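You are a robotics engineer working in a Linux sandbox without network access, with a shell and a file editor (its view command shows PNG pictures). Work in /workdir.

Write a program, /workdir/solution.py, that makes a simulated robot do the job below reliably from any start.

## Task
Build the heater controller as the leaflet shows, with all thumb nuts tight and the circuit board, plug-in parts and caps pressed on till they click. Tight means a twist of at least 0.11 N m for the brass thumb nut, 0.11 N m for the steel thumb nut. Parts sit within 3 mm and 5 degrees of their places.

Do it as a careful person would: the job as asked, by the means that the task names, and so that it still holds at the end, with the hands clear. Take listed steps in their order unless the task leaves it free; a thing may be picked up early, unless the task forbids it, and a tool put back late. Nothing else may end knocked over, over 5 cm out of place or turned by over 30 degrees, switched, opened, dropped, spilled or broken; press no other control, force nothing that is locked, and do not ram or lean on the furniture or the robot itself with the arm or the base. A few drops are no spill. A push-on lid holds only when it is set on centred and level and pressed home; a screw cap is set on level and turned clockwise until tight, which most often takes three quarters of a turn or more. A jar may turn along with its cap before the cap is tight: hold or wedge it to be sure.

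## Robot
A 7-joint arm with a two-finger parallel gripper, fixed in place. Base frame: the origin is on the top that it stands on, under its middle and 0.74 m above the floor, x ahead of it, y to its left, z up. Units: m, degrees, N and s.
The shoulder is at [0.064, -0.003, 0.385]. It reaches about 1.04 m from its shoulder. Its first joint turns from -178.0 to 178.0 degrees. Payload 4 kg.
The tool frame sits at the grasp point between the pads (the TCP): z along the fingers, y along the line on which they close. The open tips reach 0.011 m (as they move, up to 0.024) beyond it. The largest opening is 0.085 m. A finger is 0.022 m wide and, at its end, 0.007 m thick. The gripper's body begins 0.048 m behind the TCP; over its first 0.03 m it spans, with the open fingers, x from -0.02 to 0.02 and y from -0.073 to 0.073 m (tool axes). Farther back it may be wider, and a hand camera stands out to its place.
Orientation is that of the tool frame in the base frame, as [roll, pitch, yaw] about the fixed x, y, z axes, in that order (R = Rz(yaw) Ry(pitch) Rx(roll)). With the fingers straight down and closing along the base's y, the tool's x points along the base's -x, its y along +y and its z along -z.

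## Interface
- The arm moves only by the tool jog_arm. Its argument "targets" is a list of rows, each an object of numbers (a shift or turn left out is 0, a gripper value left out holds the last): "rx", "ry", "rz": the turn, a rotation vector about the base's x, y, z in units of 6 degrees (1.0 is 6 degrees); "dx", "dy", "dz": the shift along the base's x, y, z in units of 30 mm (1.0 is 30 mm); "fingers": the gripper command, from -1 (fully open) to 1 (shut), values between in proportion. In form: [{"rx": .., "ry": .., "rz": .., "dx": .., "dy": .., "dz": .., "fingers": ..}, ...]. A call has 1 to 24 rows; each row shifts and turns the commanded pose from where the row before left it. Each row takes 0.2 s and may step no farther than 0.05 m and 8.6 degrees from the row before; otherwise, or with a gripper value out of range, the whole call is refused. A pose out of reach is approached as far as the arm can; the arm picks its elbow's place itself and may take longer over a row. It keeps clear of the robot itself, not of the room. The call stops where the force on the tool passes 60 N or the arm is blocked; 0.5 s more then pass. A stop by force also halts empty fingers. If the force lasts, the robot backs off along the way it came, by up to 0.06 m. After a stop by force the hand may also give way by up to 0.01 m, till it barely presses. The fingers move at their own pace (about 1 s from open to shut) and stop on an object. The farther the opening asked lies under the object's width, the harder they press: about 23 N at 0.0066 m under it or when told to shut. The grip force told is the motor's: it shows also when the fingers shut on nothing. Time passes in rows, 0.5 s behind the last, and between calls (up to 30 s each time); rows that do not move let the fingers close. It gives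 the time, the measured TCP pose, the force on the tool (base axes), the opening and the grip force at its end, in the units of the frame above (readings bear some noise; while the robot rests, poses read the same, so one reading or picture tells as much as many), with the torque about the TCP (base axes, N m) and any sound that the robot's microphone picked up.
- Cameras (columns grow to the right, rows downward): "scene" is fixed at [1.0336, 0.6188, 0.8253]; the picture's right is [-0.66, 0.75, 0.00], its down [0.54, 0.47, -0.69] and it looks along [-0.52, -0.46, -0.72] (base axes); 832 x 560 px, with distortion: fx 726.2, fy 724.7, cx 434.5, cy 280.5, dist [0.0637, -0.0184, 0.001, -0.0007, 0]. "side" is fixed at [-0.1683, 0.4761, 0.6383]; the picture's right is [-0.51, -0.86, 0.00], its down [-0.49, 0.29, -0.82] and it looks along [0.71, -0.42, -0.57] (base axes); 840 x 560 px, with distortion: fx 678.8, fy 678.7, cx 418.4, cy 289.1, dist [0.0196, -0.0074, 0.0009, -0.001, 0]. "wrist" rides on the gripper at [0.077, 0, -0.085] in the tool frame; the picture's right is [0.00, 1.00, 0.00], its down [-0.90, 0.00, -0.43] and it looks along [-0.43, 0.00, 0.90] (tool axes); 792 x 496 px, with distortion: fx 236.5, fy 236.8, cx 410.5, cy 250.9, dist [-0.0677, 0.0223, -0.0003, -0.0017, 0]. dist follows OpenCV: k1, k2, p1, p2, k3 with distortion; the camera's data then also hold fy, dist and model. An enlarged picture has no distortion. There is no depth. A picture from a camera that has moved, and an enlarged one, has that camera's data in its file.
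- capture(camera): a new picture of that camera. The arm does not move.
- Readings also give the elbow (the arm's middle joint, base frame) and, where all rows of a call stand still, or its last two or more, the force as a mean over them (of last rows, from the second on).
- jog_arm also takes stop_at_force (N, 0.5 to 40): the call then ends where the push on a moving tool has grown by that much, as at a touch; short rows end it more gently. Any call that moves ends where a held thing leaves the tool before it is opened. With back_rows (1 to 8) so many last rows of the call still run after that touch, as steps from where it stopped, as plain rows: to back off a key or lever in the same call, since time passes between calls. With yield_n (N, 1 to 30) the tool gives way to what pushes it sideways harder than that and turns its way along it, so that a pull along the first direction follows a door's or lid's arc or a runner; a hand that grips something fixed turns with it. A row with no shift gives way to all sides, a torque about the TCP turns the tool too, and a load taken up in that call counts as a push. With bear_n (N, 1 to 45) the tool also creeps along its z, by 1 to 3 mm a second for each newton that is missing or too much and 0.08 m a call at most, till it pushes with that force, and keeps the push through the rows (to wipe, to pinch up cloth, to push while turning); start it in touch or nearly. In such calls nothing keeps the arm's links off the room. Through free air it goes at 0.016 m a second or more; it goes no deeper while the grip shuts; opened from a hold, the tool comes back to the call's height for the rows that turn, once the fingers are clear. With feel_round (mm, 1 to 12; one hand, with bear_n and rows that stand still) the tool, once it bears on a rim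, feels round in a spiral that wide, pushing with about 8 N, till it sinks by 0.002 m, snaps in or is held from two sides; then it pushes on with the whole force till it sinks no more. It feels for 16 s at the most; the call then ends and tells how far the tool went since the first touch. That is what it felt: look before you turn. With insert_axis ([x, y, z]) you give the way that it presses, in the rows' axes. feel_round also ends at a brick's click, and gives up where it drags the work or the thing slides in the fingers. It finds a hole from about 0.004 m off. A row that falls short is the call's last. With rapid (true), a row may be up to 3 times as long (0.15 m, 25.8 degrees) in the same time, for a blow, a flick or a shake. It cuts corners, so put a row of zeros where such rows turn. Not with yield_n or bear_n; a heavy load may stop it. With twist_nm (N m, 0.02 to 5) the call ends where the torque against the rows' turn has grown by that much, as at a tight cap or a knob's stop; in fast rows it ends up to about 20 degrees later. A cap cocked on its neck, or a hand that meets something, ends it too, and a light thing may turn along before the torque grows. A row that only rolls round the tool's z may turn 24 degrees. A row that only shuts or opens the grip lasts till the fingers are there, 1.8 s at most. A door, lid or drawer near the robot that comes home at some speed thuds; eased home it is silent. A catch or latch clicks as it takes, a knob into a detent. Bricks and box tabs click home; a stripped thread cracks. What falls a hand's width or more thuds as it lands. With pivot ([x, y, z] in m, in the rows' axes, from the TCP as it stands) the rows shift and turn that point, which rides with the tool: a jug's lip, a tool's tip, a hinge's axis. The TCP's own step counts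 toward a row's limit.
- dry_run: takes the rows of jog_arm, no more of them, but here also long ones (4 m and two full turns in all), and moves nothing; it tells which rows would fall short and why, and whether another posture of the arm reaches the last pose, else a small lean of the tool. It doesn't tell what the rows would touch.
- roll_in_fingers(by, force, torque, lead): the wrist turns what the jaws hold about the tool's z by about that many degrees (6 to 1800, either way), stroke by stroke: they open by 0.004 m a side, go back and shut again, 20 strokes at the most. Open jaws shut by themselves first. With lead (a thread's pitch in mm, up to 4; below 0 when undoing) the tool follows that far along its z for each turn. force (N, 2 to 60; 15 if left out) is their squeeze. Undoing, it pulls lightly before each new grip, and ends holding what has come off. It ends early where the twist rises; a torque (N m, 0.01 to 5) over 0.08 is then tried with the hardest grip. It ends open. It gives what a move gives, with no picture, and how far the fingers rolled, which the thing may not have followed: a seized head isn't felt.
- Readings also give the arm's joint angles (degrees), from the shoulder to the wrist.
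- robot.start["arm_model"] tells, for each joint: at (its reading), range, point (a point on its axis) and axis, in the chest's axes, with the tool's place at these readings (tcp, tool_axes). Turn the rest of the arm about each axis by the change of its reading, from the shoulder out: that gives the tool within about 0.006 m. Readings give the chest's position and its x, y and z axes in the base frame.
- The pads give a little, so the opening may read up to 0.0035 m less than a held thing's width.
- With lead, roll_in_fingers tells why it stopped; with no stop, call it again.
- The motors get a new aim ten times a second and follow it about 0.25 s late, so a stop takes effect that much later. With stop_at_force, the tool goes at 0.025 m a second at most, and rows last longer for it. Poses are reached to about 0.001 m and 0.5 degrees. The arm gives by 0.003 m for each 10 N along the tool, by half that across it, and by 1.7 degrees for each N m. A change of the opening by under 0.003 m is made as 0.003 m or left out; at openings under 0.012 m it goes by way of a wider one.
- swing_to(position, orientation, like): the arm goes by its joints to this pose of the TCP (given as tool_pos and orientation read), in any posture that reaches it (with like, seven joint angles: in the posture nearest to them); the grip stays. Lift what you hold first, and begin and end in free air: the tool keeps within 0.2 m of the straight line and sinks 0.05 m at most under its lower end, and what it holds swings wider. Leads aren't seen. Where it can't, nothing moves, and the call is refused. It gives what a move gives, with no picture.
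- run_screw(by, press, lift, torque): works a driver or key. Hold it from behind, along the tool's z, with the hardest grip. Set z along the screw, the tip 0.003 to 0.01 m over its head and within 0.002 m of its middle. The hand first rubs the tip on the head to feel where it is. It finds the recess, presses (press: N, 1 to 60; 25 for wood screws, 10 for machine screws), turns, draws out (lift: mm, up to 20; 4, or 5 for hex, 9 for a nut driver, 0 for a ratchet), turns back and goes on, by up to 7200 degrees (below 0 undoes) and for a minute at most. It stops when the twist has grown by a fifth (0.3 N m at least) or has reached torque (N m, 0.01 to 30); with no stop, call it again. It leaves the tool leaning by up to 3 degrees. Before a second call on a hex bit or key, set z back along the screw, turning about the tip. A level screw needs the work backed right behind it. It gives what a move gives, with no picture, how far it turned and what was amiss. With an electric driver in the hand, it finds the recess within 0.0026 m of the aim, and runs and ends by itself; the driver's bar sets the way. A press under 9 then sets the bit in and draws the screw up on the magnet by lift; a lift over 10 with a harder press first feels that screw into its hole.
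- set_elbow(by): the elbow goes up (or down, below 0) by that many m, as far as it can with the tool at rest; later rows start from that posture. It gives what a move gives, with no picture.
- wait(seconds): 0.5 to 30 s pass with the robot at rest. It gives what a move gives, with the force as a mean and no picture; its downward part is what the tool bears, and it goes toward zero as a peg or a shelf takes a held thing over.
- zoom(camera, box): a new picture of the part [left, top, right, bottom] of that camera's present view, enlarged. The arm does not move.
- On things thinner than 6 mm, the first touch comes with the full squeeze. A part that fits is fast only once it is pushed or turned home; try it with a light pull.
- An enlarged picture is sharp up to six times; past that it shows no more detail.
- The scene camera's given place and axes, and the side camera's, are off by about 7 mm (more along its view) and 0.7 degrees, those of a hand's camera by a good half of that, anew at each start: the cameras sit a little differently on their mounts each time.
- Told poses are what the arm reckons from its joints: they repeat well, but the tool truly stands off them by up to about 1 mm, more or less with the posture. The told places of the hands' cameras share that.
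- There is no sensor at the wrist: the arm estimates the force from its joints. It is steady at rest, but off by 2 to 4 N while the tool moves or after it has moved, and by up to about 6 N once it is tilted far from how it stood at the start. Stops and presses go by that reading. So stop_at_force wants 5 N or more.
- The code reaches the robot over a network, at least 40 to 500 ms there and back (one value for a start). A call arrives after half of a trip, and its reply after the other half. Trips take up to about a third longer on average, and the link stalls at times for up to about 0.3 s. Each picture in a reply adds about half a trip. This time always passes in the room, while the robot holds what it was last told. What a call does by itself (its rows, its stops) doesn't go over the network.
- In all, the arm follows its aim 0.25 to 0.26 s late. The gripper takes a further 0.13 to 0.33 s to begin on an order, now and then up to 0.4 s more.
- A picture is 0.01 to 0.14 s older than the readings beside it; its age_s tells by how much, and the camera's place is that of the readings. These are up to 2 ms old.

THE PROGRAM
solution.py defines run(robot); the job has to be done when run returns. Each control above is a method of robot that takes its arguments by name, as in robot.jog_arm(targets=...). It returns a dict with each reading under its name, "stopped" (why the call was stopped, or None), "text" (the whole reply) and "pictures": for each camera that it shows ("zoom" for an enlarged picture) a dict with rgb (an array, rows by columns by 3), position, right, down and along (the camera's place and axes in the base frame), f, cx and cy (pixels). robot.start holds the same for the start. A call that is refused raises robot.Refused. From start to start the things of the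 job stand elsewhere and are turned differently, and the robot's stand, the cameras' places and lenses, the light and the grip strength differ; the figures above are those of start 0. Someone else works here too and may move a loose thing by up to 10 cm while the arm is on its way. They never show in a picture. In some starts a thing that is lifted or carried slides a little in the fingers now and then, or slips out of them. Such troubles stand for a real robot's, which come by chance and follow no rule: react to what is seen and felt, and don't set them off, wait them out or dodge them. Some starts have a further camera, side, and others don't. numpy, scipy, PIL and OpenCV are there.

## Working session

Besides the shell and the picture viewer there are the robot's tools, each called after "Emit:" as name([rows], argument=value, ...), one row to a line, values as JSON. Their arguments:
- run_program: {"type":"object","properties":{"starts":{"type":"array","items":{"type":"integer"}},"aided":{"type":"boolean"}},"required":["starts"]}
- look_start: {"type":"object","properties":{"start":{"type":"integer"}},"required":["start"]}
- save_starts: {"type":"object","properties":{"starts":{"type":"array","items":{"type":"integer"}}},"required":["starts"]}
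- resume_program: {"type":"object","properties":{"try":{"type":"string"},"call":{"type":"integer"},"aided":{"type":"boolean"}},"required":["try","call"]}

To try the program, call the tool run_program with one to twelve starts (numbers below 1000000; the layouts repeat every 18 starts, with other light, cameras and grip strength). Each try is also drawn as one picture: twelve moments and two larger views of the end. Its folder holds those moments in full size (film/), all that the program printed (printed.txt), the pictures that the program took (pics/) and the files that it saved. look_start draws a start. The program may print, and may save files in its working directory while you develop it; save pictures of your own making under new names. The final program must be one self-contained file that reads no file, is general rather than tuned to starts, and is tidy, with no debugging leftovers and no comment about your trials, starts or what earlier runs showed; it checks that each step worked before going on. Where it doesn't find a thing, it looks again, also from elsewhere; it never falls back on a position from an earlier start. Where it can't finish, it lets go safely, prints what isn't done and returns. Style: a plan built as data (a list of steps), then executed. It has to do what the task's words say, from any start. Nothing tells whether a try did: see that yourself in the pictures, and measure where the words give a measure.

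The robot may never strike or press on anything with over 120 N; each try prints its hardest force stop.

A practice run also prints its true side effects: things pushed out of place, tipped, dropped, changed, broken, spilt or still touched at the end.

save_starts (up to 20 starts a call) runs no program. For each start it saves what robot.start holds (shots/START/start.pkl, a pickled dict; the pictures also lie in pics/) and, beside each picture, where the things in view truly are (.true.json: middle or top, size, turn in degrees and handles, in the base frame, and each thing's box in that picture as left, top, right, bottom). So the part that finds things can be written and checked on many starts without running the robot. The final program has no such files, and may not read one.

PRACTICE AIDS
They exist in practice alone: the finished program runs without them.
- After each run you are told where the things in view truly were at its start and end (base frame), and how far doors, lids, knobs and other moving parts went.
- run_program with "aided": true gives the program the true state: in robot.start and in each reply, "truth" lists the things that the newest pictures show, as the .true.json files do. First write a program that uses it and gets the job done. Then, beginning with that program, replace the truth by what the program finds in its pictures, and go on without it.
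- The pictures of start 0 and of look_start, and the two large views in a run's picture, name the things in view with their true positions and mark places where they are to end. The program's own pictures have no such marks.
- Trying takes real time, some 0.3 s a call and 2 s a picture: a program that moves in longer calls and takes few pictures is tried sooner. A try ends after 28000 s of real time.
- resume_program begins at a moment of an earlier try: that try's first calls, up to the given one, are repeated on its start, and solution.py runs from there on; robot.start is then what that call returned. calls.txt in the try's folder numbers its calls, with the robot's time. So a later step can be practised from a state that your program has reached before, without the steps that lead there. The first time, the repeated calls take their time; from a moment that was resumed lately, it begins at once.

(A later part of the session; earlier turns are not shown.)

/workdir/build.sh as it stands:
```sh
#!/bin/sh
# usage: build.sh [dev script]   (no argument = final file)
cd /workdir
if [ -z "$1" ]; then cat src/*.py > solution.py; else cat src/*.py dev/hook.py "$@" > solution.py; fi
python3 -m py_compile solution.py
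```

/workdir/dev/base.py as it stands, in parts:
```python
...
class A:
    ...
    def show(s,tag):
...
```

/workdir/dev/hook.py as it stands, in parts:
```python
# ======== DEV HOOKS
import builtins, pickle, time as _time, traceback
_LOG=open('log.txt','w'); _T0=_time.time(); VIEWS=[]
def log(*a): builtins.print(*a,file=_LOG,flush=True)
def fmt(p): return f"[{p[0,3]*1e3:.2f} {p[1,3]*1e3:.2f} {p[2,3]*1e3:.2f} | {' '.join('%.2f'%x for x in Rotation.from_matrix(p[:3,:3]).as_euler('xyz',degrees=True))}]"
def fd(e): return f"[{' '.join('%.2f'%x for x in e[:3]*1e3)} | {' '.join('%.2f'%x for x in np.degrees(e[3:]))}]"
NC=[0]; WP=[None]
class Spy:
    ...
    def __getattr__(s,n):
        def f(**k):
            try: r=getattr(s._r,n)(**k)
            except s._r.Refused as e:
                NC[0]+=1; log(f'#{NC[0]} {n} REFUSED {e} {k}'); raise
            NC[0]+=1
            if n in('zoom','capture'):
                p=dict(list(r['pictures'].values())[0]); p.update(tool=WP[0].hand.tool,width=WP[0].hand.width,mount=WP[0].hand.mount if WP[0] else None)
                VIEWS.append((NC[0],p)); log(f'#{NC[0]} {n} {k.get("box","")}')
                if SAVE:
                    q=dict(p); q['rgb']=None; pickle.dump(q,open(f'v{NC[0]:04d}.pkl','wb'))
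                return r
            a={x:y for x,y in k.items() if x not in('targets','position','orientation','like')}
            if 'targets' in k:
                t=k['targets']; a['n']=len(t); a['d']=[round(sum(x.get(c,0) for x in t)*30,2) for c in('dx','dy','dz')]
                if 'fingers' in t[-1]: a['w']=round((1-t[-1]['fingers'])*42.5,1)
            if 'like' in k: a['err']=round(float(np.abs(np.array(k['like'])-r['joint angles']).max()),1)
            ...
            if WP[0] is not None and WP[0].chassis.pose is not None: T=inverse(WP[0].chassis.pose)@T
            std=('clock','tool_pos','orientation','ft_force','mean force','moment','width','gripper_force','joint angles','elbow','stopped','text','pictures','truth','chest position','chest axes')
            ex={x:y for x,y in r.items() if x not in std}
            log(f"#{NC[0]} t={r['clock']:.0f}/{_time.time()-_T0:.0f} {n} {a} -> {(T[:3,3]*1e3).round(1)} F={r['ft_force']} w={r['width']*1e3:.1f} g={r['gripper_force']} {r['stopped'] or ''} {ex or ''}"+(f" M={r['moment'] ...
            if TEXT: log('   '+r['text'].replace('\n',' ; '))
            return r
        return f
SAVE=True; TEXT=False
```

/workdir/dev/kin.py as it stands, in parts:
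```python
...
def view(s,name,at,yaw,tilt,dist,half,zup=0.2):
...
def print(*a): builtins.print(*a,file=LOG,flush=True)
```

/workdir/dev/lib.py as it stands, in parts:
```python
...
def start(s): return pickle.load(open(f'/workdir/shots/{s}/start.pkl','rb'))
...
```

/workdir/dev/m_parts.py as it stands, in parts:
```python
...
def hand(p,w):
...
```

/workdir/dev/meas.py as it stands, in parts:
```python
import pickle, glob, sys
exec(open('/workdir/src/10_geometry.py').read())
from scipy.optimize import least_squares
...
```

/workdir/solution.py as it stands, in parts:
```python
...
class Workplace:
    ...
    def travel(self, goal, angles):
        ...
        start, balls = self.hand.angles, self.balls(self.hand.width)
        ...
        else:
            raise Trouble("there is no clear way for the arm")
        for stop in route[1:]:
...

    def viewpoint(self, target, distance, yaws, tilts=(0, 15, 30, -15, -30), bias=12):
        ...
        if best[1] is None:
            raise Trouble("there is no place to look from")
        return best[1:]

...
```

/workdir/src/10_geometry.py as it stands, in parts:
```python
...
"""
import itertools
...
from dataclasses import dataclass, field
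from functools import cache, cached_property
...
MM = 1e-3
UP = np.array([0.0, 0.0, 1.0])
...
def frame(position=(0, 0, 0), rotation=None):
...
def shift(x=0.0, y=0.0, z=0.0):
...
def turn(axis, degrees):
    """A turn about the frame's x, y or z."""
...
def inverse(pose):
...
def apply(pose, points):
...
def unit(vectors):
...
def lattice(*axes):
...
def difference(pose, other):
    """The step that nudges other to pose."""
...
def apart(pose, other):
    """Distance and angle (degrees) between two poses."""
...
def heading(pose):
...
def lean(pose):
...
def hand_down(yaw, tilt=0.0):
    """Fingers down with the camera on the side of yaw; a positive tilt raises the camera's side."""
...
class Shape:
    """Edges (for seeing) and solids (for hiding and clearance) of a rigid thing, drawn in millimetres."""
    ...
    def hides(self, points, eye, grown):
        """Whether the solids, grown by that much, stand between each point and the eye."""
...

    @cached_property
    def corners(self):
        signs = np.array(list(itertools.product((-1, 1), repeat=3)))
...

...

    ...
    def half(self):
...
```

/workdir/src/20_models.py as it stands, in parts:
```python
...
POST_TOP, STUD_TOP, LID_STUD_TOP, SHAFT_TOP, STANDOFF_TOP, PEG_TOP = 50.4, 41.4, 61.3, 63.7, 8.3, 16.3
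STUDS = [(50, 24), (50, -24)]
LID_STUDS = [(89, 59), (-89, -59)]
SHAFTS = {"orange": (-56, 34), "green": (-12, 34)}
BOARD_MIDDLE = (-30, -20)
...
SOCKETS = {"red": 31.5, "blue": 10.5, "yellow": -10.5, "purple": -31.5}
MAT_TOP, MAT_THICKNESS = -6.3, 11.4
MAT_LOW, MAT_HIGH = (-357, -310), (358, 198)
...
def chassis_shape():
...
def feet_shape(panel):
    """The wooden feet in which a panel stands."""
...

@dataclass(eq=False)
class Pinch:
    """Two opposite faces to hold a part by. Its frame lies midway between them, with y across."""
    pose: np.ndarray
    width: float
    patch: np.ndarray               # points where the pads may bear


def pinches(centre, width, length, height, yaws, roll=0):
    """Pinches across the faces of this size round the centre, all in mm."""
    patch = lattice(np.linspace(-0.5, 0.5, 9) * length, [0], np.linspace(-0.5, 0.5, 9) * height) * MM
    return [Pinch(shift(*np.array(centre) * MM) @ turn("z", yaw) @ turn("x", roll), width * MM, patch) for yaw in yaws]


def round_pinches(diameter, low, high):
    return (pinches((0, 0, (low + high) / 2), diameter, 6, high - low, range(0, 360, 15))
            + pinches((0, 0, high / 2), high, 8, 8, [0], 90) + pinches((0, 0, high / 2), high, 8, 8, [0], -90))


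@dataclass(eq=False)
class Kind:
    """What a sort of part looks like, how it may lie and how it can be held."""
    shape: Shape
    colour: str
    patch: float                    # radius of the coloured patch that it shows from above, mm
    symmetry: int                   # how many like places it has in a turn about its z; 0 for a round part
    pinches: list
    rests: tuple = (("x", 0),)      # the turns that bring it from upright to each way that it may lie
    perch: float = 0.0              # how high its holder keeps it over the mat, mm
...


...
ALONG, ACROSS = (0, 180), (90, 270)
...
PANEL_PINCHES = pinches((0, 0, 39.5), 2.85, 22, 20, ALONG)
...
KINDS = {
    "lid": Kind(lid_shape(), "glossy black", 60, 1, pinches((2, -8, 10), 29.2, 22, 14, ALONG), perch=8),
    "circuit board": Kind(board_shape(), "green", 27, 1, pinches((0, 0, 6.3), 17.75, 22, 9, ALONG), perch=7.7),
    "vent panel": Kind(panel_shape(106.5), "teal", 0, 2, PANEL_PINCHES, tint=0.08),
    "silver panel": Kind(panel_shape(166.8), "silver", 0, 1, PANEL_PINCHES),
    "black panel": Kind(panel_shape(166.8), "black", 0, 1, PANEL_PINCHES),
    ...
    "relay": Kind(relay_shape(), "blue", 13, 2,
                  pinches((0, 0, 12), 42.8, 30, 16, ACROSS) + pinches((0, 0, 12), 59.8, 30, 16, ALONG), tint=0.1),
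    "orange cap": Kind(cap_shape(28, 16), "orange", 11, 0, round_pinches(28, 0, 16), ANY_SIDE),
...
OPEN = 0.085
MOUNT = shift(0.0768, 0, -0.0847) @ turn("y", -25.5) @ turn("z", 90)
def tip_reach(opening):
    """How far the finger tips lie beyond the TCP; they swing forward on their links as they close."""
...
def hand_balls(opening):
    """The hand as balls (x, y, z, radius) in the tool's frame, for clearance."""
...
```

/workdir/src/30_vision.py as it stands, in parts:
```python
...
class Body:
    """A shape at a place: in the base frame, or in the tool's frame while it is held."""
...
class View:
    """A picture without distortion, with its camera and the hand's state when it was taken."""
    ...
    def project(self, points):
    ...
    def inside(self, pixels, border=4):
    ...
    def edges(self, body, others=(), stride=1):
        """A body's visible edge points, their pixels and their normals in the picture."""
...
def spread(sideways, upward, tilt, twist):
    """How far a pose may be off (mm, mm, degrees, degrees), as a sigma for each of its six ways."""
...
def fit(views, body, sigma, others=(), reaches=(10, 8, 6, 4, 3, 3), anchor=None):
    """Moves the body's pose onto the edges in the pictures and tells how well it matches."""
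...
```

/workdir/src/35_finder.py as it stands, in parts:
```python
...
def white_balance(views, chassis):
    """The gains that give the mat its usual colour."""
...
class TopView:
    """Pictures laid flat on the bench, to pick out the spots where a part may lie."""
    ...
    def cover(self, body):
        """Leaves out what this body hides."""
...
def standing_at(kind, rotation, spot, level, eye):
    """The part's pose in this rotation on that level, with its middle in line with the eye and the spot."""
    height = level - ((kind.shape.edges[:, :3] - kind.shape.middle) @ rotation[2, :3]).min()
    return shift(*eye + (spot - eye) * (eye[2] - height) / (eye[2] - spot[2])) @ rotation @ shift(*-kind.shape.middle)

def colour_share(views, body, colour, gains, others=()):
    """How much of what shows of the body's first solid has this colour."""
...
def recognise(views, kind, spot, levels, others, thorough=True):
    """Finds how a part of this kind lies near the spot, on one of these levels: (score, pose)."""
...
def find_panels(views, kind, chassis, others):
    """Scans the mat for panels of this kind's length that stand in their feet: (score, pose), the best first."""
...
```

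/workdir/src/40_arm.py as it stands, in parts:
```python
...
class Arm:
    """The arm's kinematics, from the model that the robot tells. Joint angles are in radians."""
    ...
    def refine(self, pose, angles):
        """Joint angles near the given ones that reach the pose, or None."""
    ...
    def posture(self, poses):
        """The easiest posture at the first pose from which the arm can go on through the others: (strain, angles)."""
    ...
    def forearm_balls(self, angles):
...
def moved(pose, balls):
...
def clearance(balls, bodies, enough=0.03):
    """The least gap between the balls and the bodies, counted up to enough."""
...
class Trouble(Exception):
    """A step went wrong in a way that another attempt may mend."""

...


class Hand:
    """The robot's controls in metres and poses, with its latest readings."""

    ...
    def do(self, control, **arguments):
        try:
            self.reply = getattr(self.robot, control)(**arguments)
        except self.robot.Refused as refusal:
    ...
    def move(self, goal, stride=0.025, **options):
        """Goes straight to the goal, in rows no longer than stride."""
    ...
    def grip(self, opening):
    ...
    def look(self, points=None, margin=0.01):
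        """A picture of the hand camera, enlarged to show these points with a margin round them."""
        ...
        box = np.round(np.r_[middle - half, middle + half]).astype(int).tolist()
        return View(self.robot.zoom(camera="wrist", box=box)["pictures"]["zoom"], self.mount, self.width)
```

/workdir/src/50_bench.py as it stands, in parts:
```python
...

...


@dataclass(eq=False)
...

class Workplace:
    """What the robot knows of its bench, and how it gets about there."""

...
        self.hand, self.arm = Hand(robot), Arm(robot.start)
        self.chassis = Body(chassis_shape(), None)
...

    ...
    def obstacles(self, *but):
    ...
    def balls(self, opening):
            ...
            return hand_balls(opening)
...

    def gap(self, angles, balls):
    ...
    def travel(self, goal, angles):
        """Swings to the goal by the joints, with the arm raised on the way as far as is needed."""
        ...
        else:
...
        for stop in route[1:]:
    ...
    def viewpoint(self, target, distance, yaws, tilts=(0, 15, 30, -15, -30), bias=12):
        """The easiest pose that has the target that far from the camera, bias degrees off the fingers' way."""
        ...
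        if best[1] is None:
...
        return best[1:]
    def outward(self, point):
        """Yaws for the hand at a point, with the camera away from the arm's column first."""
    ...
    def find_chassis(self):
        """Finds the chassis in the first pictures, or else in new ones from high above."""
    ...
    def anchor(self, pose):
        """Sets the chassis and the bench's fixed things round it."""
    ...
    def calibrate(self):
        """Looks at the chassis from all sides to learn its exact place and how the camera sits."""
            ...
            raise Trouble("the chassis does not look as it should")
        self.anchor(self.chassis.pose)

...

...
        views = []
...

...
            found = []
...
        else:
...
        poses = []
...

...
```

```bash
cd /workdir && python3 - <<'E'
p='src/20_models.py'; s=open(p).read()
s=s.replace('''    perch: float = 0.0              # how high its holder keeps it over the mat, mm
''','''    perch: float = 0.0              # how high its holder keeps it over the mat, mm
    tint: float = 0.3               # the least share of it that has its colour
''')
s=s.replace('"teal", 0, 2, PANEL_PINCHES)','"teal", 0, 2, PANEL_PINCHES, tint=0.08)')
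s=s.replace('''pinches((0, 0, 12), 59.8, 30, 16, ALONG)),''','''pinches((0, 0, 12), 59.8, 30, 16, ALONG), tint=0.1),''')
open(p,'w').write(s)

p='src/50_bench.py'; s=open(p).read()
s=s.replace('''class Workplace:
    """What the robot knows of its bench, and how it gets about there."""

    def __init__(self, robot):
        self.hand, self.arm = Hand(robot), Arm(robot.start)
        self.chassis = Body(chassis_shape(), None)
        self.fixtures, self.parts, self.held = [], [], None
''','''@dataclass(eq=False)
class Part(Body):
    """One of the kit's parts; its pose is None while it isn't known."""
    name: str = ""
    seated: bool = False

    @property
    def kind(self):
        return KINDS[self.name]

    @property
    def middle(self):
        return apply(self.pose, self.shape.middle)


class Workplace:
    """What the robot knows of its bench, and how it gets about there."""

    def __init__(self, robot, names):
        self.hand, self.arm = Hand(robot), Arm(robot.start)
        self.chassis = Body(chassis_shape(), None)
        self.parts = [Part(KINDS[name].shape, None, name=name) for name in names]
        self.fixtures, self.gains = [], np.ones(3)

    @property
    def held(self):
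        return next((part for part in self.parts if part.held), None)
''')
s=s.replace('''        corners = apply(self.held.pose, self.held.shape.corners)
        return np.vstack([hand_balls(opening), np.column_stack([corners, np.zeros(len(corners))])])
''','''        points = apply(self.held.pose, np.vstack([self.held.shape.corners, self.held.shape.edges[::5, :3]]))
        return np.vstack([hand_balls(opening), np.column_stack([points, np.zeros(len(points))])])
''')
s=s.replace('''        self.anchor(self.chassis.pose)
''','''        self.anchor(self.chassis.pose)

    def levels(self, spot):
        """The heights of the surfaces on which a thing at this spot may lie."""
        x, y = apply(inverse(self.chassis.pose), spot)[:2] / MM
        inside_mat = min(x - MAT_LOW[0], y - MAT_LOW[1], MAT_HIGH[0] - x, MAT_HIGH[1] - y)
        on_plate = min(95 - abs(x), 65 - abs(y))
        return ([self.level] * int(inside_mat > -10 and on_plate < 10) + [self.chassis.pose[2, 3]] * int(on_plate > -10)
                + [self.level - MAT_THICKNESS * MM] * int(inside_mat < 5))

    def sweep(self, places, side=0):
        """Pictures from high above these places of the bench."""
        views = []
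        self.hand.grip(OPEN)
        for x, y in places:
            spot = apply(self.chassis.pose, [x, y, MAT_TOP * MM])
            with suppress(NoWay):
                self.travel(*self.viewpoint(spot, 0.33, np.roll(self.outward(spot), -side), bias=6))
                views.append(self.hand.look(spot[None], 0.15))
        return views

    def leads(self, views, top, kind, count):
        """Where a part of this kind may be, the likeliest first."""
        others = self.obstacles()
        if kind.patch:
            found = []
            for spot in top.spots(kind, count):
                showing = [view for view in views if view.inside(view.project(spot), 3)] or views
                levels = [level + kind.perch * MM for level in self.levels(spot)]
                found.append(recognise(showing, kind, spot, levels, others, thorough=False))
        else:
            found = [(score, pose) for score, pose in find_panels(views, kind, self.chassis.pose, others)
                     if clearance(np.r_[apply(pose, kind.shape.middle), 0][None], others) > 0.004
                     and colour_share(views, Body(kind.shape, pose), kind.colour, self.gains, others) > kind.tint]
        poses = []
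        for score, pose in sorted(found, key=lambda result: -result[0]):
            if score > 0.3 and all(apart(pose, other)[0] > 0.6 * kind.shape.radius for other in poses):
                poses.append(pose)
        return poses

    def top_view(self, views):
        top = TopView(views, self.chassis.pose, self.gains)
        for body in self.obstacles(self.fixtures[1]):
            top.cover(body)
        return top

    def survey(self):
        """Looks over the whole bench and notes where each part seems to be."""
        views = self.sweep(BENCH_PLACES)
        self.gains = white_balance(views, self.chassis.pose)
        top = self.top_view(views)
        top.cover(Body(Shape(3.0).solid(0, 0, 0, 20, 190, 130), self.chassis.pose))
        for name, kind in KINDS.items():
            parts = [part for part in self.parts if part.name == name]
            for part, pose in zip(parts, self.leads(views, top, kind, len(parts) + 4)):
                part.pose = pose
                top.cover(part)
                if not kind.patch:
                    part.pose = pose @ turn("z", 180 * round(heading(inverse(self.chassis.pose) @ pose) / 180))
                    self.fixtures.append(Body(feet_shape(kind.shape), pose))
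                    top.cover(self.fixtures[-1])

    def vantage(self, part, earlier):
        """A pose from which the part shows well, from another side than in the earlier views."""
        balls, others, best = self.balls(OPEN), self.obstacles(part), (np.inf, None, None)
        points = apply(part.pose, part.shape.middle + 0.7 * (part.shape.corners[:8] - part.shape.middle))
        for distance, tilt, yaw in itertools.product((0.18, 0.23), (0, 15, -15, 30, -30), self.outward(part.middle)):
            sight = self.hand.mount[:3, 3] + (distance + 0.6 * part.shape.radius) * turn("y", -28)[:3, 2]
            pose = shift(*part.middle) @ hand_down(yaw, tilt) @ shift(*-sight)
            eye = apply(pose, self.hand.mount[:3, 3])
            angles = [np.degrees(np.arccos(unit(eye - part.middle) @ unit(view.eye - part.middle))) for view in earlier]
            cost = 0.3 * abs(tilt) + 200 * (distance - 0.18) + sum(max(45 - angle, 0) for angle in angles)
            if cost < best[0]:
                hidden = np.any([other.shape.hides(apply(inverse(other.pose), points), apply(inverse(other.pose), eye),
                                                   -MM) for other in others], axis=0)
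                strain, joints = self.arm.posture([pose])
                cost += 80 * hidden.mean() + 0.5 * strain
                if cost < best[0] and self.gap(joints, balls) > 0.02:
                    best = cost, pose, joints
        if best[1] is None:
            raise NoWay(f"there is no place from which to see the {part.name}")
        return best[1:]

    def inspect(self, part):
        """Looks closely from two sides, settles how the part lies and tells whether it is there."""
        views, others, kind = [], self.obstacles(part), part.kind
        self.hand.grip(OPEN)
        for _ in range(2):
            self.travel(*self.vantage(part, views))
            views.append(self.hand.look(apply(part.pose, part.shape.corners), 0.018))
        spot = part.middle
        score = refine(views, part, spread(3, 3, 6, 6), others, 0.003)
        if kind.patch and (score < 0.7 or len(kind.rests) > 1):
            levels = [level + kind.perch * MM for level in self.levels(spot)]
            score, part.pose = max((score, part.pose), recognise(views, kind, spot, levels, others),
                                   key=lambda result: result[0])
        return score > 0.45 and colour_share(views, part, kind.colour, self.gains, others) > kind.tint

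    def locate(self, part):
        """Makes sure of the part's place; if it isn't where it was, looks round there and then everywhere."""
        rounds = [(BENCH_PLACES, 0), (BENCH_PLACES + OUTER_PLACES, 3)]
        if part.pose is not None:
            rounds.insert(0, ([apply(inverse(self.chassis.pose), part.middle)[:2]], 0))
            with suppress(NoWay):
                if self.inspect(part):
                    return
        for places, side in rounds:
            part.pose = None
            views = self.sweep(places, side)
            for part.pose in self.leads(views, self.top_view(views), part.kind, 6)[:3] if views else ():
                with suppress(NoWay):
                    if self.inspect(part):
                        return
        part.pose = None
        raise Trouble(f"the {part.name} was not found")
''')
s=s.replace('raise Trouble("there is no clear way for the arm")','raise NoWay("there is no clear way for the arm")').replace('raise Trouble("there is no place to look from")','raise NoWay("there is no place to look from")')
s=s.replace('''@dataclass(eq=False)
class Part(Body):''','''BENCH_PLACES = [(x, 0.13) for x in (-0.3, -0.1, 0.1, 0.3)] + [(x, -0.07) for x in (0.3, 0.1, -0.1, -0.3)]
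OUTER_PLACES = [(-0.32, -0.22), (0.32, -0.22)]


@dataclass(eq=False)
class Part(Body):''')
open(p,'w').write(s)

p='src/40_arm.py'; s=open(p).read()
s=s.replace('''class Hand:
''','''class NoWay(Trouble):
    """The arm can't get there; nothing has moved."""


class Hand:
''')
open(p,'w').write(s)
p='src/10_geometry.py'; s=open(p).read()
s=s.replace('import itertools\n','import itertools\nfrom contextlib import suppress\n')
open(p,'w').write(s)
E
cat > src/60_grasps.py <<'E'


# --------------------------------------------------------------------------------- choosing a grasp

APPROACH = 0.045


@dataclass(eq=False)
class Grasp:
    """Where the tool is in a part's frame while it holds the part."""
    pose: np.ndarray
    width: float
    cost: float = 0.0
    tilt: float = 0.0               # degrees between the fingers and the part's axis


@dataclass(eq=False)
class Access:
    """How the hand gets at a part in a grasp."""
    cost: float
    place: np.ndarray = None        # the part's pose
    angles: np.ndarray = None       # the joints before the hand goes in
    opening: float = OPEN


@cache
def all_grasps(kind):
    """Every grasp of this kind of part, as a list of variants for each way that the hand may be turned."""
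    ways = []
    tilts = range(-180, 180, 5) if len(kind.rests) > 1 else range(-40, 41, 5)
    for pinch, tilt in itertools.product(kind.pinches, tilts):
        facing, variants = hand_down(0, tilt), []
        patch = pinch.patch @ facing[:3, :3]
        for aside, bite in lattice(np.arange(-12, 13, 2), np.arange(-4, 13, 1.5)) * MM:
            covered = (np.abs(patch[:, 0] - aside) < 0.0105) & (patch[:, 2] < bite - 0.5 * MM)
            if covered.mean() > 0.25 and bite < patch[:, 2].max() + 0.006:
                pose = pinch.pose @ facing @ shift(aside, 0, bite - tip_reach(pinch.width))
                cost = 30 * (1 - covered.mean()) + 0.7 * abs(aside) / MM
                variants.append(Grasp(pose, pinch.width, cost, 180 - lean(pose)))
        ways.append(sorted(variants, key=lambda grasp: grasp.cost))
    return ways


class Planner:
    """Chooses grasps, and places to set parts down, that the arm can reach without touching anything."""

    def __init__(self, place):
        self.place, self.arm = place, place.arm

    def reach(self, tool):
        """The strain and the posture with which the arm goes in to this pose and then up from it."""
        if tool[2, 2] > -0.5:
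            return np.inf, None
        before = tool @ shift(z=-APPROACH)
        strain, angles = self.arm.posture([before, tool, shift(z=0.05) @ tool, shift(z=0.1) @ tool])
        if angles is None or clearance(self.arm.forearm_balls(angles), self.place.obstacles()) < 0.015:
            return np.inf, None
        return 0.4 * strain + 60 * abs(tool[2, 1]), angles

    def room(self, grasp, pose, obstacles):
        """What it costs to fit the hand in at a part in this pose, and how wide to open the fingers there."""
        tool = pose @ grasp.pose
        shut = moved(tool, hand_balls(grasp.width))
        least = clearance(shut, obstacles, 0.004)
        for margin, penalty in ((0.012, 0), (0.007, 3), (0.004, 8)) if least > 0.7 * MM else ():
            opening = np.clip(grasp.width + margin, 0.0125, OPEN)
            balls = hand_balls(opening)
            swept = [moved(tool @ shift(z=-back), balls) for back in (0, 0.015, 0.03, APPROACH)]
            gap = clearance(np.vstack(swept + [shut + (0, 0, up, 0) for up in (0.02, 0.045)]), obstacles, least)
            if gap > min(0.9 * least, 1.5 * MM):
                return penalty + 3 * (4 - gap / MM), opening
        return np.inf, OPEN

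    def near(self, part, pose):
        spot = np.r_[apply(pose, part.shape.middle), 0][None]
        return [body for body in self.place.obstacles(part) if clearance(spot, [body], 0.35) < 0.35]

    def best_grasp(self, part, pose, allowed, targets):
        """The best grasp of the part at this pose that also suits one of the poses that targets gives for it.

        allowed gives a cost for a way to turn the hand. Gives (cost, grasp, access at the pose).
        """
        best, here = (np.inf, None, None), self.near(part, pose)
        ways = [(allowed(way[0]) + 60 * abs((pose @ way[0].pose)[2, 1]), way) for way in all_grasps(part.kind)
                if (pose @ way[0].pose)[2, 2] < -0.5]
        for first, way in sorted(ways, key=lambda each: each[0]):
            if first >= best[0]:
                break
            strain, angles = self.reach(pose @ way[0].pose)
            base = allowed(way[0]) + strain
            ends = sorted(((self.reach(end @ way[0].pose)[0] + extra, index, end) for index, (extra, end)
                           in enumerate(targets(way[0]) if base < best[0] else ())))[:4]
            for grasp in way if ends else ():
                if base + ends[0][0] + grasp.cost >= best[0]:
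                    break
                tight, opening = self.room(grasp, pose, here)
                for extra, _, end in ends:
                    cost = base + extra + grasp.cost + tight
                    if cost < best[0]:
                        cost += self.room(grasp, end, self.near(part, end))[0]
                    if cost < best[0]:
                        best = cost, grasp, Access(cost, pose, angles, opening)
        return best

    def best_access(self, part, grasp, targets):
        """The best of these poses, each with a cost, at which to set down a part that is held in this grasp."""
        best = Access(np.inf)
        for extra, pose in targets:
            strain, angles = self.reach(pose @ grasp.pose) if extra < best.cost else (np.inf, None)
            if extra + strain < best.cost:
                tight, opening = self.room(grasp, pose, self.near(part, pose))
                best = min(best, Access(extra + strain + tight, pose, angles, opening), key=lambda access: access.cost)
        return best

    def free_spot(self, part):
        """A place on the mat that is clear all round and in easy reach."""
        place = self.place
        spots = apply(place.chassis.pose, lattice(np.arange(-320, 321, 15), np.arange(-100, 156, 15), [MAT_TOP + 7]) * MM)
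        gaps = np.min([body.shape.distance(apply(inverse(body.pose), spots))
                       for body in place.obstacles(part, place.fixtures[1])], axis=0) - part.shape.radius
        tall = np.min([body.shape.distance(apply(inverse(body.pose), spots + 0.04 * UP))
                       for body in place.obstacles(part, place.fixtures[1]) if body.shape.half[2] > 0.02], axis=0)
        span = np.linalg.norm(spots[:, :2] - self.arm.shoulder[:2], axis=1)
        merit = np.minimum(gaps, 0.035) + 0.3 * np.minimum(tall, 0.11) - 0.5 * np.maximum(np.abs(span - 0.5) - 0.13, 0)
        return spots[merit.argmax()] - 7 * MM * UP

    def rests(self, part, grasp, spot, upright):
        """Poses, each with a cost, in which a part in this grasp can be left at the spot: upright, or else lying."""
        if upright:
            rest, extra = np.eye(4), 0.0
        else:
            across = grasp.pose[:3, 1]
            up = UP if abs(across[2]) > 0.7 else np.cross(across, UP)
            up = np.cross(across, np.eye(3)[0]) if abs(across[2]) > 0.7 else up
            up = np.eye(3)[np.abs(up).argmax()] * np.sign(up[np.abs(up).argmax()]) if part.kind.symmetry else unit(up)
            up = up * -np.sign(up @ grasp.pose[:3, 2] or 1)
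            rest, extra = frame(rotation=np.array([UP, np.cross(up, UP), up])), 0.0
        tool = rest @ grasp.pose
        lowest = apply(rest, part.shape.edges[:, :3])[:, 2].min() if upright else -self.lying_half(part, rest)
        fingers = moved(tool, hand_balls(grasp.width))
        drop = max(0.0, 1.5 * MM - (np.min(fingers[:, 2] - fingers[:, 3]) - lowest))
        if drop > (0.3 if part.kind.symmetry and upright else 5) * MM:
            return []
        middle = apply(rest, part.shape.middle)
        return [(extra + 3 * drop / MM + 0.02 * abs(more), shift(*spot + (drop - lowest) * UP)
                 @ turn("z", self.place.outward(spot)[0] + more - heading(tool)) @ shift(-middle[0], -middle[1]) @ rest)
                for more in range(-180, 180, 30)]

    @staticmethod
    def lying_half(part, rest):
        solid = part.shape.solids[0]
        return solid[3] if solid[6] else np.abs(rest[2, :3]) @ solid[3:6]
E
echo ok
```

```text
ok
```

```bash
cd /workdir && python3 - <<'E'
exec(open('dev/lib.py').read())
for s in range(18):
    st=start(s); p=st['pictures']['wrist']
    T=frame(st['tool_pos'],Rotation.from_euler('xyz',st['orientation'],degrees=True).as_matrix())
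    v=View(p,MOUNT); d=difference(v.tool,T); print(s,(d[:3]*1e3).round(1),np.degrees(d[3:]).round(2),round(p['f'],1),p['rgb'].shape,end=' | ' if s%2==0 else '\n')
E
python3 - <<'E'
p='/workdir/src/60_grasps.py'; s=open(p).read()
s=s[:s.index('    def rests(self, part')]
s+='''    def rest_at(self, part, grasp, spot, up, yaws):
        """Poses in which to let go of the part at the spot, with this direction of it up, each with a cost."""
        x = np.eye(3)[0] if up[2] else UP
        rest, lowest = frame(rotation=np.array([x, np.cross(up, x), up])), part.shape.lowest(up)
        fingers = moved(rest @ grasp.pose, hand_balls(grasp.width))
        drop = max(0.0, 1.5 * MM + lowest - np.min(fingers[:, 2] - fingers[:, 3]))
        if drop > (0.2 if part.kind.symmetry and up[2] else 5) * MM:
            return []
        rest = shift(*-apply(rest, part.shape.middle)[:2], drop - lowest) @ rest
        return [(extra + 3 * drop / MM, shift(*spot) @ turn("z", yaw) @ rest) for extra, yaw in yaws]

    def upright_at(self, part, grasp, spot):
        yaws = self.place.outward(spot) - heading(grasp.pose)
        return self.rest_at(part, grasp, spot, UP, zip(0.5 * np.arange(len(yaws)), yaws))

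    def lying_at(self, part, grasp, spot, yaws):
        up = -grasp.pose[:3, 2] * (1, 1, 0)
        if np.linalg.norm(up) < 0.5 or len(part.kind.rests) == 1:
            return []
        up = unit(up * (np.abs(up) == np.abs(up).max()) if part.kind.symmetry else up)
        return self.rest_at(part, grasp, spot, up, yaws)

    def open_sides(self, part, spot):
        """Directions from which the hand can come slanting at the spot, each with a cost."""
        sides = []
        for yaw in range(0, 360, 30):
            tool = shift(*spot + 0.012 * UP) @ hand_down(yaw + 180, 45) @ shift(z=-0.022)
            if clearance(moved(tool, hand_balls(0.03)), self.place.obstacles(part, self.place.fixtures[1])) > 0.01:
                sides.append((self.reach(tool)[0], yaw))
        return [side for side in sides if side[0] < np.inf]

    def aims(self, part, seats, most_tilt):
        """What may be done with the part, the most useful first: seat it, stand it up somewhere, lay it in the open.

        Each aim is a cost for a way to hold the part and a function that gives poses to let go of it in.
        """
        yield (lambda grasp: 0.6 * grasp.tilt if grasp.tilt < most_tilt else np.inf,
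               lambda grasp: [(0.0, seat) for seat in seats])
        if part.kind.patch:
            spot = self.free_spot(part)
            yield lambda grasp: 0.1 * grasp.tilt, lambda grasp: self.upright_at(part, grasp, spot)
            sides = self.open_sides(part, spot)
            yield lambda grasp: 0.0, lambda grasp: self.lying_at(part, grasp, spot, sides)
'''
open(p,'w').write(s)
p='/workdir/src/10_geometry.py'; s=open(p).read()
s=s.replace('''    @cached_property
    def corners(self):''','''    def lowest(self, up):
        """How far the solids reach along this direction, at the least."""
        flat = np.where(self.solids[:, 6] > 0, self.solids[:, 3] * np.hypot(*up[:2]), self.solids[:, 3:5] @ np.abs(up[:2]))
        return np.min(self.solids[:, :3] @ up - flat - self.solids[:, 5] * abs(up[2]))

    @cached_property
    def corners(self):''')
open(p,'w').write(s)
p='/workdir/src/35_finder.py'; s=open(p).read()
s=s.replace("height = level - ((kind.shape.edges[:, :3] - kind.shape.middle) @ rotation[2, :3]).min()","height = level + kind.shape.middle @ rotation[2, :3] - kind.shape.lowest(rotation[2, :3])")
open(p,'w').write(s)
E
```

```text
0 [-0.1  0.5  0.2] [ 0.08 -0.01  0.04] 236.5 (496, 792, 3) | 1 [ 0.4 -0.1  0.4] [-0.01 -0.11 -0.06] 236.5 (496, 792, 3)
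2 [-0.6 -0.  -0.2] [-0.04  0.04 -0.07] 236.5 (496, 792, 3) | 3 [ 0.2  0.1 -0.1] [-0.13  0.05  0.03] 236.5 (496, 792, 3)
4 [ 0.4 -0.4  0.2] [-0.01 -0.07 -0.  ] 236.5 (496, 792, 3) | 5 [ 0.3 -0.1 -0. ] [ 0.07 -0.04 -0.  ] 236.5 (496, 792, 3)
6 [0.1 0.1 0.2] [-0.02 -0.04 -0.02] 236.5 (496, 792, 3) | 7 [-0.   0.4 -0. ] [ 0.07  0.02 -0.16] 236.5 (496, 792, 3)
8 [0.3 0.2 0.1] [ 0.03  0.01 -0.07] 236.5 (496, 792, 3) | 9 [-0.2  0.3 -0.1] [0.1  0.09 0.04] 236.5 (496, 792, 3)
10 [ 0.2  0.2 -0.3] [ 0.01  0.02 -0.06] 236.5 (496, 792, 3) | 11 [-0.   0.4  0.1] [ 0.05 -0.01  0.06] 236.5 (496, 792, 3)
12 [ 0.1 -0.3  0. ] [-0.02  0.08 -0.1 ] 236.5 (496, 792, 3) | 13 [-0.3  0.1  0. ] [ 0.04  0.05 -0.08] 236.5 (496, 792, 3)
14 [ 0.  -0.3 -0.3] [ 0.09  0.08 -0.11] 236.5 (496, 792, 3) | 15 [-0.2 -0.3  0. ] [ 0.02 -0.02  0.  ] 236.5 (496, 792, 3)
16 [ 0.3 -0.1 -0.1] [-0.01  0.04  0.04] 236.5 (496, 792, 3) | 17 [ 0.2  0.1 -0.1] [-0.01  0.12  0.  ] 236.5 (496, 792, 3)
```

```bash
cd /workdir && python3 - <<'E'
p='/workdir/src/40_arm.py'; s=open(p).read()
old=s[s.index('    def __init__(self, robot):\n        self.robot, self.reply'):s.index('    @property\n    def angles')]
new='''    def __init__(self, robot):
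        self.robot, self.mount, self.lens = robot, MOUNT, robot.start["pictures"]["wrist"]
        self.reply, self.tool, self.heard = None, None, ""
        self._read(robot.start)

    def _read(self, reply):
        rotation = Rotation.from_euler("xyz", reply["orientation"], degrees=True)
        self.reply, self.tool = reply, frame(reply["tool_pos"], rotation.as_matrix())
        self.heard += str(reply.get("sound", ""))

'''
s=s.replace(old,new)
s=s.replace("self.reply = getattr(self.robot, control)(**arguments)","self._read(getattr(self.robot, control)(**arguments))")
s=s.replace('''        return View(self.robot.zoom(camera="wrist", box=box)["pictures"]["zoom"], self.mount, self.width)
''','''        view = View(self.robot.zoom(camera="wrist", box=box)["pictures"]["zoom"], self.mount, self.width)
        self.tool = view.tool
        return view
''')
open(p,'w').write(s)
p='/workdir/dev/hook.py'; s=open(p).read()
s=s.replace("'chest position','chest axes')","'chest position','chest axes',\"joints allow a turn about the tool's z of\")")
s=s.replace("SAVE=True; TEXT=False","""SAVE=True; TEXT=False
_refine=refine
def refine(views,body,sigma,others,miss):
    p0=body.pose; r=_refine(views,body,sigma,others,miss)
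    if sys._getframe(1).f_code.co_name not in('best_fit','find_panels'):
        log(f'   fit[{sys._getframe(1).f_code.co_name}] {getattr(body,"name","body")} {r:.2f} moved {fd(difference(body.pose,p0))} at {fmt(body.pose if body.held else inverse(WP[0].chassis.pose)@body.pose)}')
    return r
def traced(cls,name,show=None):
    f=getattr(cls,name)
    def g(self,*a,**k):
        t=_time.time(); who=next((x.name for x in a if isinstance(x,Part)),'')
        try: r=f(self,*a,**k)
        except Exception as e: log(f'== {name} {who} RAISED {type(e).__name__} {e}'); raise
        log(f'== {name} {who} {_time.time()-t:.0f}s',show(self,r,*a) if show else ''); return r
    setattr(cls,name,g)
def pp(p): return 'None' if p.pose is None else fmt(p.pose if p.held else inverse(WP[0].chassis.pose)@p.pose)
traced(Workplace,'inspect',lambda s,r,p:f'{r} {pp(p)} lean {lean(p.pose):.0f}')
traced(Workplace,'survey',lambda s,r:''.join(f'\\n     {p.name} {pp(p)}' for p in s.parts))
traced(Planner,'best_grasp',lambda s,r,*a:f'cost {r[0]:.1f}'+(f' tilt {r[1].tilt:.0f} w {r[1].width*1e3:.1f} open {r[2].opening*1e3:.1f} gcost {r[1].cost:.1f} {fmt(r[1].pose)}' if r[1] else ''))
traced(Planner,'best_access',lambda s,r,*a:f'cost {r.cost:.1f}')
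def save_state(w,tag):
    pickle.dump(dict(chassis=w.chassis.pose,mount=w.hand.mount,gains=w.gains,feet=[(f.shape.solids[0,0],f.pose) for f in w.fixtures[5:]],parts=[(p.pose,p.held,p.seated) for p in w.parts]),open(f's{NC[0]:04d}.pkl','wb'))
    log('#### STATE',NC[0],tag)
def load_state(w,d):
    w.anchor(d['chassis']); w.hand.mount=d['mount']; w.gains=d['gains']
    for x,p in d['feet']: w.fixtures.append(Body(feet_shape(KINDS['vent panel' if abs(x)<0.06 else 'black panel'].shape),p))
    for p,q in zip(w.parts,d['parts']): p.pose,p.held,p.seated=q
""").replace("import builtins,","import sys, builtins,")
open(p,'w').write(s)
E
cat > src/70_skills.py <<'E'


# ------------------------------------------------------------------------------------ handling parts

CARRY_HEIGHT = 0.085


class Fitter:
    """Takes parts up, carries them and fits them."""

    def __init__(self, place):
        self.place, self.hand, self.planner = place, place.hand, Planner(place)

    def step(self, along, **options):
        """Shifts the tool by this much in the base frame."""
        return self.hand.move(shift(*along) @ self.hand.tool, **options)

    def take(self, part, grasp, access):
        place, hand = self.place, self.hand
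        hand.grip(access.opening)
        place.travel(part.pose @ grasp.pose @ shift(z=-APPROACH), access.angles)
        view = hand.look(apply(part.pose, part.shape.corners), 0.008)
        if refine([view], part, spread(1, 0.15, 0.3, 1), place.obstacles(part), 0.002) < 0.35:
            raise Trouble(f"the {part.name} is no longer where it was")
        goal = part.pose @ grasp.pose
        blocked = hand.move(goal @ shift(z=-0.02), 0.01) or hand.move(goal, 0.005, stop_at_force=12)
        if not blocked:
            hand.grip(0)
        if blocked or abs(hand.width + 0.001 - grasp.width) > 0.004:
            self.let_go(part, access.opening)
            raise Trouble(f"the {part.name} was not gripped")
        part.pose, part.held = inverse(grasp.pose), True
        lowest = apply(hand.tool @ part.pose, part.shape.corners)[:, 2].min()
        self.step(0.02 * UP, stride=0.005)
        self.step((place.chassis.pose[2, 3] + CARRY_HEIGHT - lowest - 0.02) * UP, stride=0.02)
        self.see_held(part, grasp)

    def let_go(self, part, opening):
        """Opens the fingers and draws them out."""
        if part.held:
            part.pose, part.held = self.hand.tool @ part.pose, False
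        self.hand.grip(opening)
        self.hand.move(self.hand.tool @ shift(z=-APPROACH), 0.012)

    def see_held(self, part, grasp):
        """Measures how the part sits in the fingers, and tells that to the grasp."""
        hand = self.hand
        if hand.width < grasp.width - 0.0045:
            part.pose, part.held = hand.tool @ part.pose, False
            raise Trouble(f"the {part.name} has slipped out")
        view = hand.look(apply(hand.tool @ part.pose, part.shape.corners), 0.006)
        sigma = np.r_[np.array([1.0, 0.2, 0.15]) * MM, np.radians([0.5, 2.0, 0.5])]
        refine([view], part, sigma, [], 0.002)
        grasp.pose = inverse(part.pose)
        return view

    def hover(self, part, access, height):
        """Carries the held part to that height over its place."""
        goal = shift(z=height) @ access.place @ inverse(part.pose)
        angles = self.place.arm.refine(goal, access.angles)
        if angles is None:
            raise NoWay(f"the arm can't bring the {part.name} to its place")
        self.place.travel(goal, angles)

    def set_down(self, part, grasp, access):
        """Leaves the held part on the mat."""
        self.hover(part, access, 0.04)
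        self.see_held(part, grasp)
        goal = access.place @ grasp.pose
        self.hand.move(shift(z=0.006) @ goal, 0.012)
        self.hand.move(shift(z=-0.0005) @ goal, 0.002, stop_at_force=6)
        self.let_go(part, access.opening)

    def fetch(self, part, step, seats):
        """Gets the part into the hand in a grasp that suits its seat, regrasping as needed: (grasp, access)."""
        for _ in range(5):
            self.place.locate(part)
            aims = list(self.planner.aims(part, seats, step.most_tilt))
            for allowed, targets in aims:
                _, grasp, access = self.planner.best_grasp(part, part.pose, allowed, targets)
                if grasp:
                    break
            else:
                raise Trouble(f"there is no way to take the {part.name}")
            grasp = replace(grasp)
            self.take(part, grasp, access)
            for rank, (allowed, targets) in enumerate(aims):
                access = self.planner.best_access(part, grasp, targets(grasp) if allowed(grasp) < np.inf else ())
                if access.cost < np.inf:
                    break
            else:
                raise Trouble(f"there is no place to put the {part.name}")
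            if rank == 0:
                return grasp, access
            self.set_down(part, grasp, access)
        raise Trouble(f"the {part.name} won't come upright")

    def align(self, part, grasp, step, receiver, seat):
        """Brings the held part just over its seat, by pictures that show both. Gives the receiver as seen."""
        hand, seen = self.hand, Body(receiver.shape, receiver.pose)
        others = [part] + [other for other in self.place.parts if other.seated and other is not receiver]
        for count in range(6):
            self.see_held(part, grasp)
            around = apply(seen.pose @ seat, part.shape.corners)
            view = hand.look(np.vstack([around, around + step.entry * MM * UP]), 0.03)
            seen.pose = receiver.pose
            refine([view], seen, spread(0.7, 0.15, 0.03, 0.1), others, 0.001)
            goal = shift(z=(step.entry + 2.5) * MM) @ seen.pose @ seat @ grasp.pose
            corners = apply(part.pose, part.shape.corners)
            miss = apply(goal, corners) - apply(hand.tool, corners)
            if np.linalg.norm(miss[:, :2], axis=1).max() < step.play * MM and abs(miss[:, 2].mean()) < 0.002:
                break
            hand.move(goal, 0.008)
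        return seen

    def height_over(self, part, seat):
        return (self.hand.tool @ part.pose)[2, 3] - seat[2, 3]

    def put_in(self, part, grasp, step, receiver, access):
        hand, seat = self.hand, inverse(receiver.pose) @ access.place
        self.hover(part, access, (step.entry + 22) * MM)
        seen = self.align(part, grasp, step, receiver, seat)
        goal = seen.pose @ seat
        self.step(-(self.height_over(part, goal) + 0.002) * UP, stride=0.004, stop_at_force=7)
        return goal
E
cat > src/80_plan.py <<'E'


# ---------------------------------------------------------------------------------------- the plan

@dataclass
class Step:
    """One part, where it goes and how it is made fast there."""
    part: str
    seat: tuple                     # x, y, z in mm and the yaw, in the frame of what it goes onto
    entry: float                    # how high over its seat it first meets what takes it, mm
    play: float                     # how near it has to be brought over the seat, mm
    fastening: str = "lay"          # lay, press or screw
    most_tilt: float = 41           # how far the fingers may slant against its axis, degrees
    onto: str = "chassis"


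PLAN = [
    Step("heat sink", (50, 0, 0, 0), STUD_TOP, 0.6),
    Step("relay", (50, 0, 12, 0), STUD_TOP - 12, 0.6),
    *[Step("brass nut", (x, y, 32.2, 0), STUD_TOP - 32.2, 0.5, "screw", 3) for x, y in STUDS],
    Step("circuit board", (*BOARD_MIDDLE, STANDOFF_TOP, 0), PEG_TOP - STANDOFF_TOP, 0.5, "press", 16),
    *[Step(f"{colour} plug", (x, 0, 3.95, 0), 7, 0.3, "press", 11, "circuit board") for colour, x in SOCKETS.items()],
    Step("silver panel", (0, 60.04, 0, 0), POST_TOP, 0.3),
    Step("black panel", (0, -60.04, 0, 0), POST_TOP, 0.3),
    *[Step("vent panel", (x, 0, 0, 90), POST_TOP, 0.3) for x in (90.04, -90.04)],
    Step("lid", (0, 0, POST_TOP, 0), SHAFT_TOP - POST_TOP, 0.5),
    *[Step("steel nut", (x, y, POST_TOP + 2.5, 0), LID_STUD_TOP - POST_TOP - 2.5, 0.5, "screw", 3) for x, y in LID_STUDS],
    *[Step(f"{colour} cap", (*SHAFTS[colour], 55, 0), SHAFT_TOP - 55, 0.4, "press", 11) for colour in ("green", "orange")],
]


def seats_of(step, part, receiver):
    """The poses in which the part sits rightly."""
    first = receiver.pose @ shift(*np.array(step.seat[:3]) * MM) @ turn("z", step.seat[3])
    return [first @ turn("z", yaw) for yaw in np.arange(0, 360, 360 / (part.kind.symmetry or 12))]
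E
sed -i 's/^from dataclasses import dataclass, field/from dataclasses import dataclass, replace/' src/10_geometry.py
cat > dev/x_a.py <<'E'
ORDER=[0,1,2,4,5,9,11]
def run(robot):
    global TEXT
    w=Workplace(Spy(robot),[s.part for s in PLAN]); WP[0]=w; h=w.hand; f=Fitter(w)
    w.find_chassis(); w.calibrate(); w.survey(); save_state(w,'surveyed')
    for i in ORDER:
        st,part=PLAN[i],w.parts[i]; rec=w.chassis if st.onto=='chassis' else w.parts[4]
        try:
            g,a=f.fetch(part,st,seats_of(st,part,rec)); save_state(w,'fetched '+part.name)
            goal=f.put_in(part,g,st,rec,a); log('HEIGHT',part.name,f.height_over(part,goal)*1e3); save_state(w,'put '+part.name)
            TEXT=True
            if st.fastening=='press':
                f.step(-0.015*UP,stride=0.002,stop_at_force=30); log('HEIGHT',f.height_over(part,goal)*1e3)
            if st.fastening=='screw':
                h.do('roll_in_fingers',by=720,force=15,torque=0.15,lead=1.0); log('HEIGHT',f.height_over(part,goal)*1e3)
            TEXT=False
            f.let_go(part,a.opening); part.seated=True; part.pose=goal
            v=h.look(apply(goal,part.shape.corners),0.02); refine([v],part,spread(1,3,1,1),w.obstacles(part),0.003)
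            f.step(0.04*UP)
        except Exception as e:
            log(traceback.format_exc()); print('fail',part.name,e); return
E
./build.sh dev/x_a.py && cat > dev/t_plan.py <<'E'
exec(open('/workdir/dev/lib.py').read())
class R: pass
for s in map(int,sys.argv[1:]):
    ch,m,V=survey(s); r=R(); r.start=start(s); w=Workplace(r,[x.part for x in PLAN]); w.anchor(ch); w.hand.mount=m
    f=f'/workdir/dev/surv{s}.pkl'
    if os.path.exists(f):
        P,F=pickle.load(open(f,'rb'))
        for p,q in zip(w.parts,P): p.pose=q
        w.fixtures+=[Body(feet_shape(KINDS['vent panel' if abs(x)<0.06 else 'black panel'].shape),p) for x,p in F]
    else:
        w.sweep=lambda *a:V; w.survey(); pickle.dump(([p.pose for p in w.parts],[(b.shape.solids[0,0],b.pose) for b in w.fixtures[5:]]),open(f,'wb'))
    pl=Planner(w); o=[]
    for st,part in zip(PLAN,w.parts):
        rec=w.chassis if st.onto=='chassis' else w.parts[4]; seats=seats_of(st,part,rec); t0=time.time()
        if part.pose is None: o.append(part.name+' NONE'); continue
        if len(part.kind.rests)>1 and lean(part.pose)<8: part.pose=shift(*part.pose[:3,3])@turn('z',heading(part.pose))
        for k,(al,tg) in enumerate(pl.aims(part,seats,st.most_tilt)):
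            c,g,a=pl.best_grasp(part,part.pose,al,tg)
            if g: break
        o.append(f'{part.name[:3]}{part.name.split()[-1][0]} l{lean(part.pose):.0f} '+(f'aim{k} c{c:.0f} t{g.tilt:.0f}' if g else 'FAIL')+f' {time.time()-t0:.0f}s')
        part.pose=seats[0]
    print(s,' | '.join(o))
E
export OMP_NUM_THREADS=1 OPENBLAS_NUM_THREADS=1; timeout 500 python3 dev/t_plan.py 0
```

```text
0 heas l14 FAIL 0s | relr l3 aim0 c25 t5 1s | bran l0 aim0 c26 t0 9s | bran l0 aim0 c19 t0 3s | cirb l0 aim0 c21 t0 1s | redp l89 aim1 c51 t60 2s | blup l88 aim1 c38 t60 2s | yelp l91 aim1 c37 t60 2s | purp l89 aim1 c41 t60 2s | silp l2 aim0 c21 t20 0s | blap l2 aim0 c20 t20 0s | venp l2 aim0 c24 t15 2s | venp l2 aim0 c23 t20 0s | lidl l0 aim0 c6 t0 0s | sten l0 aim0 c19 t0 10s | sten l0 aim0 c13 t0 3s | grec l0 aim0 c14 t0 16s | orac l0 aim0 c32 t10 11s
```

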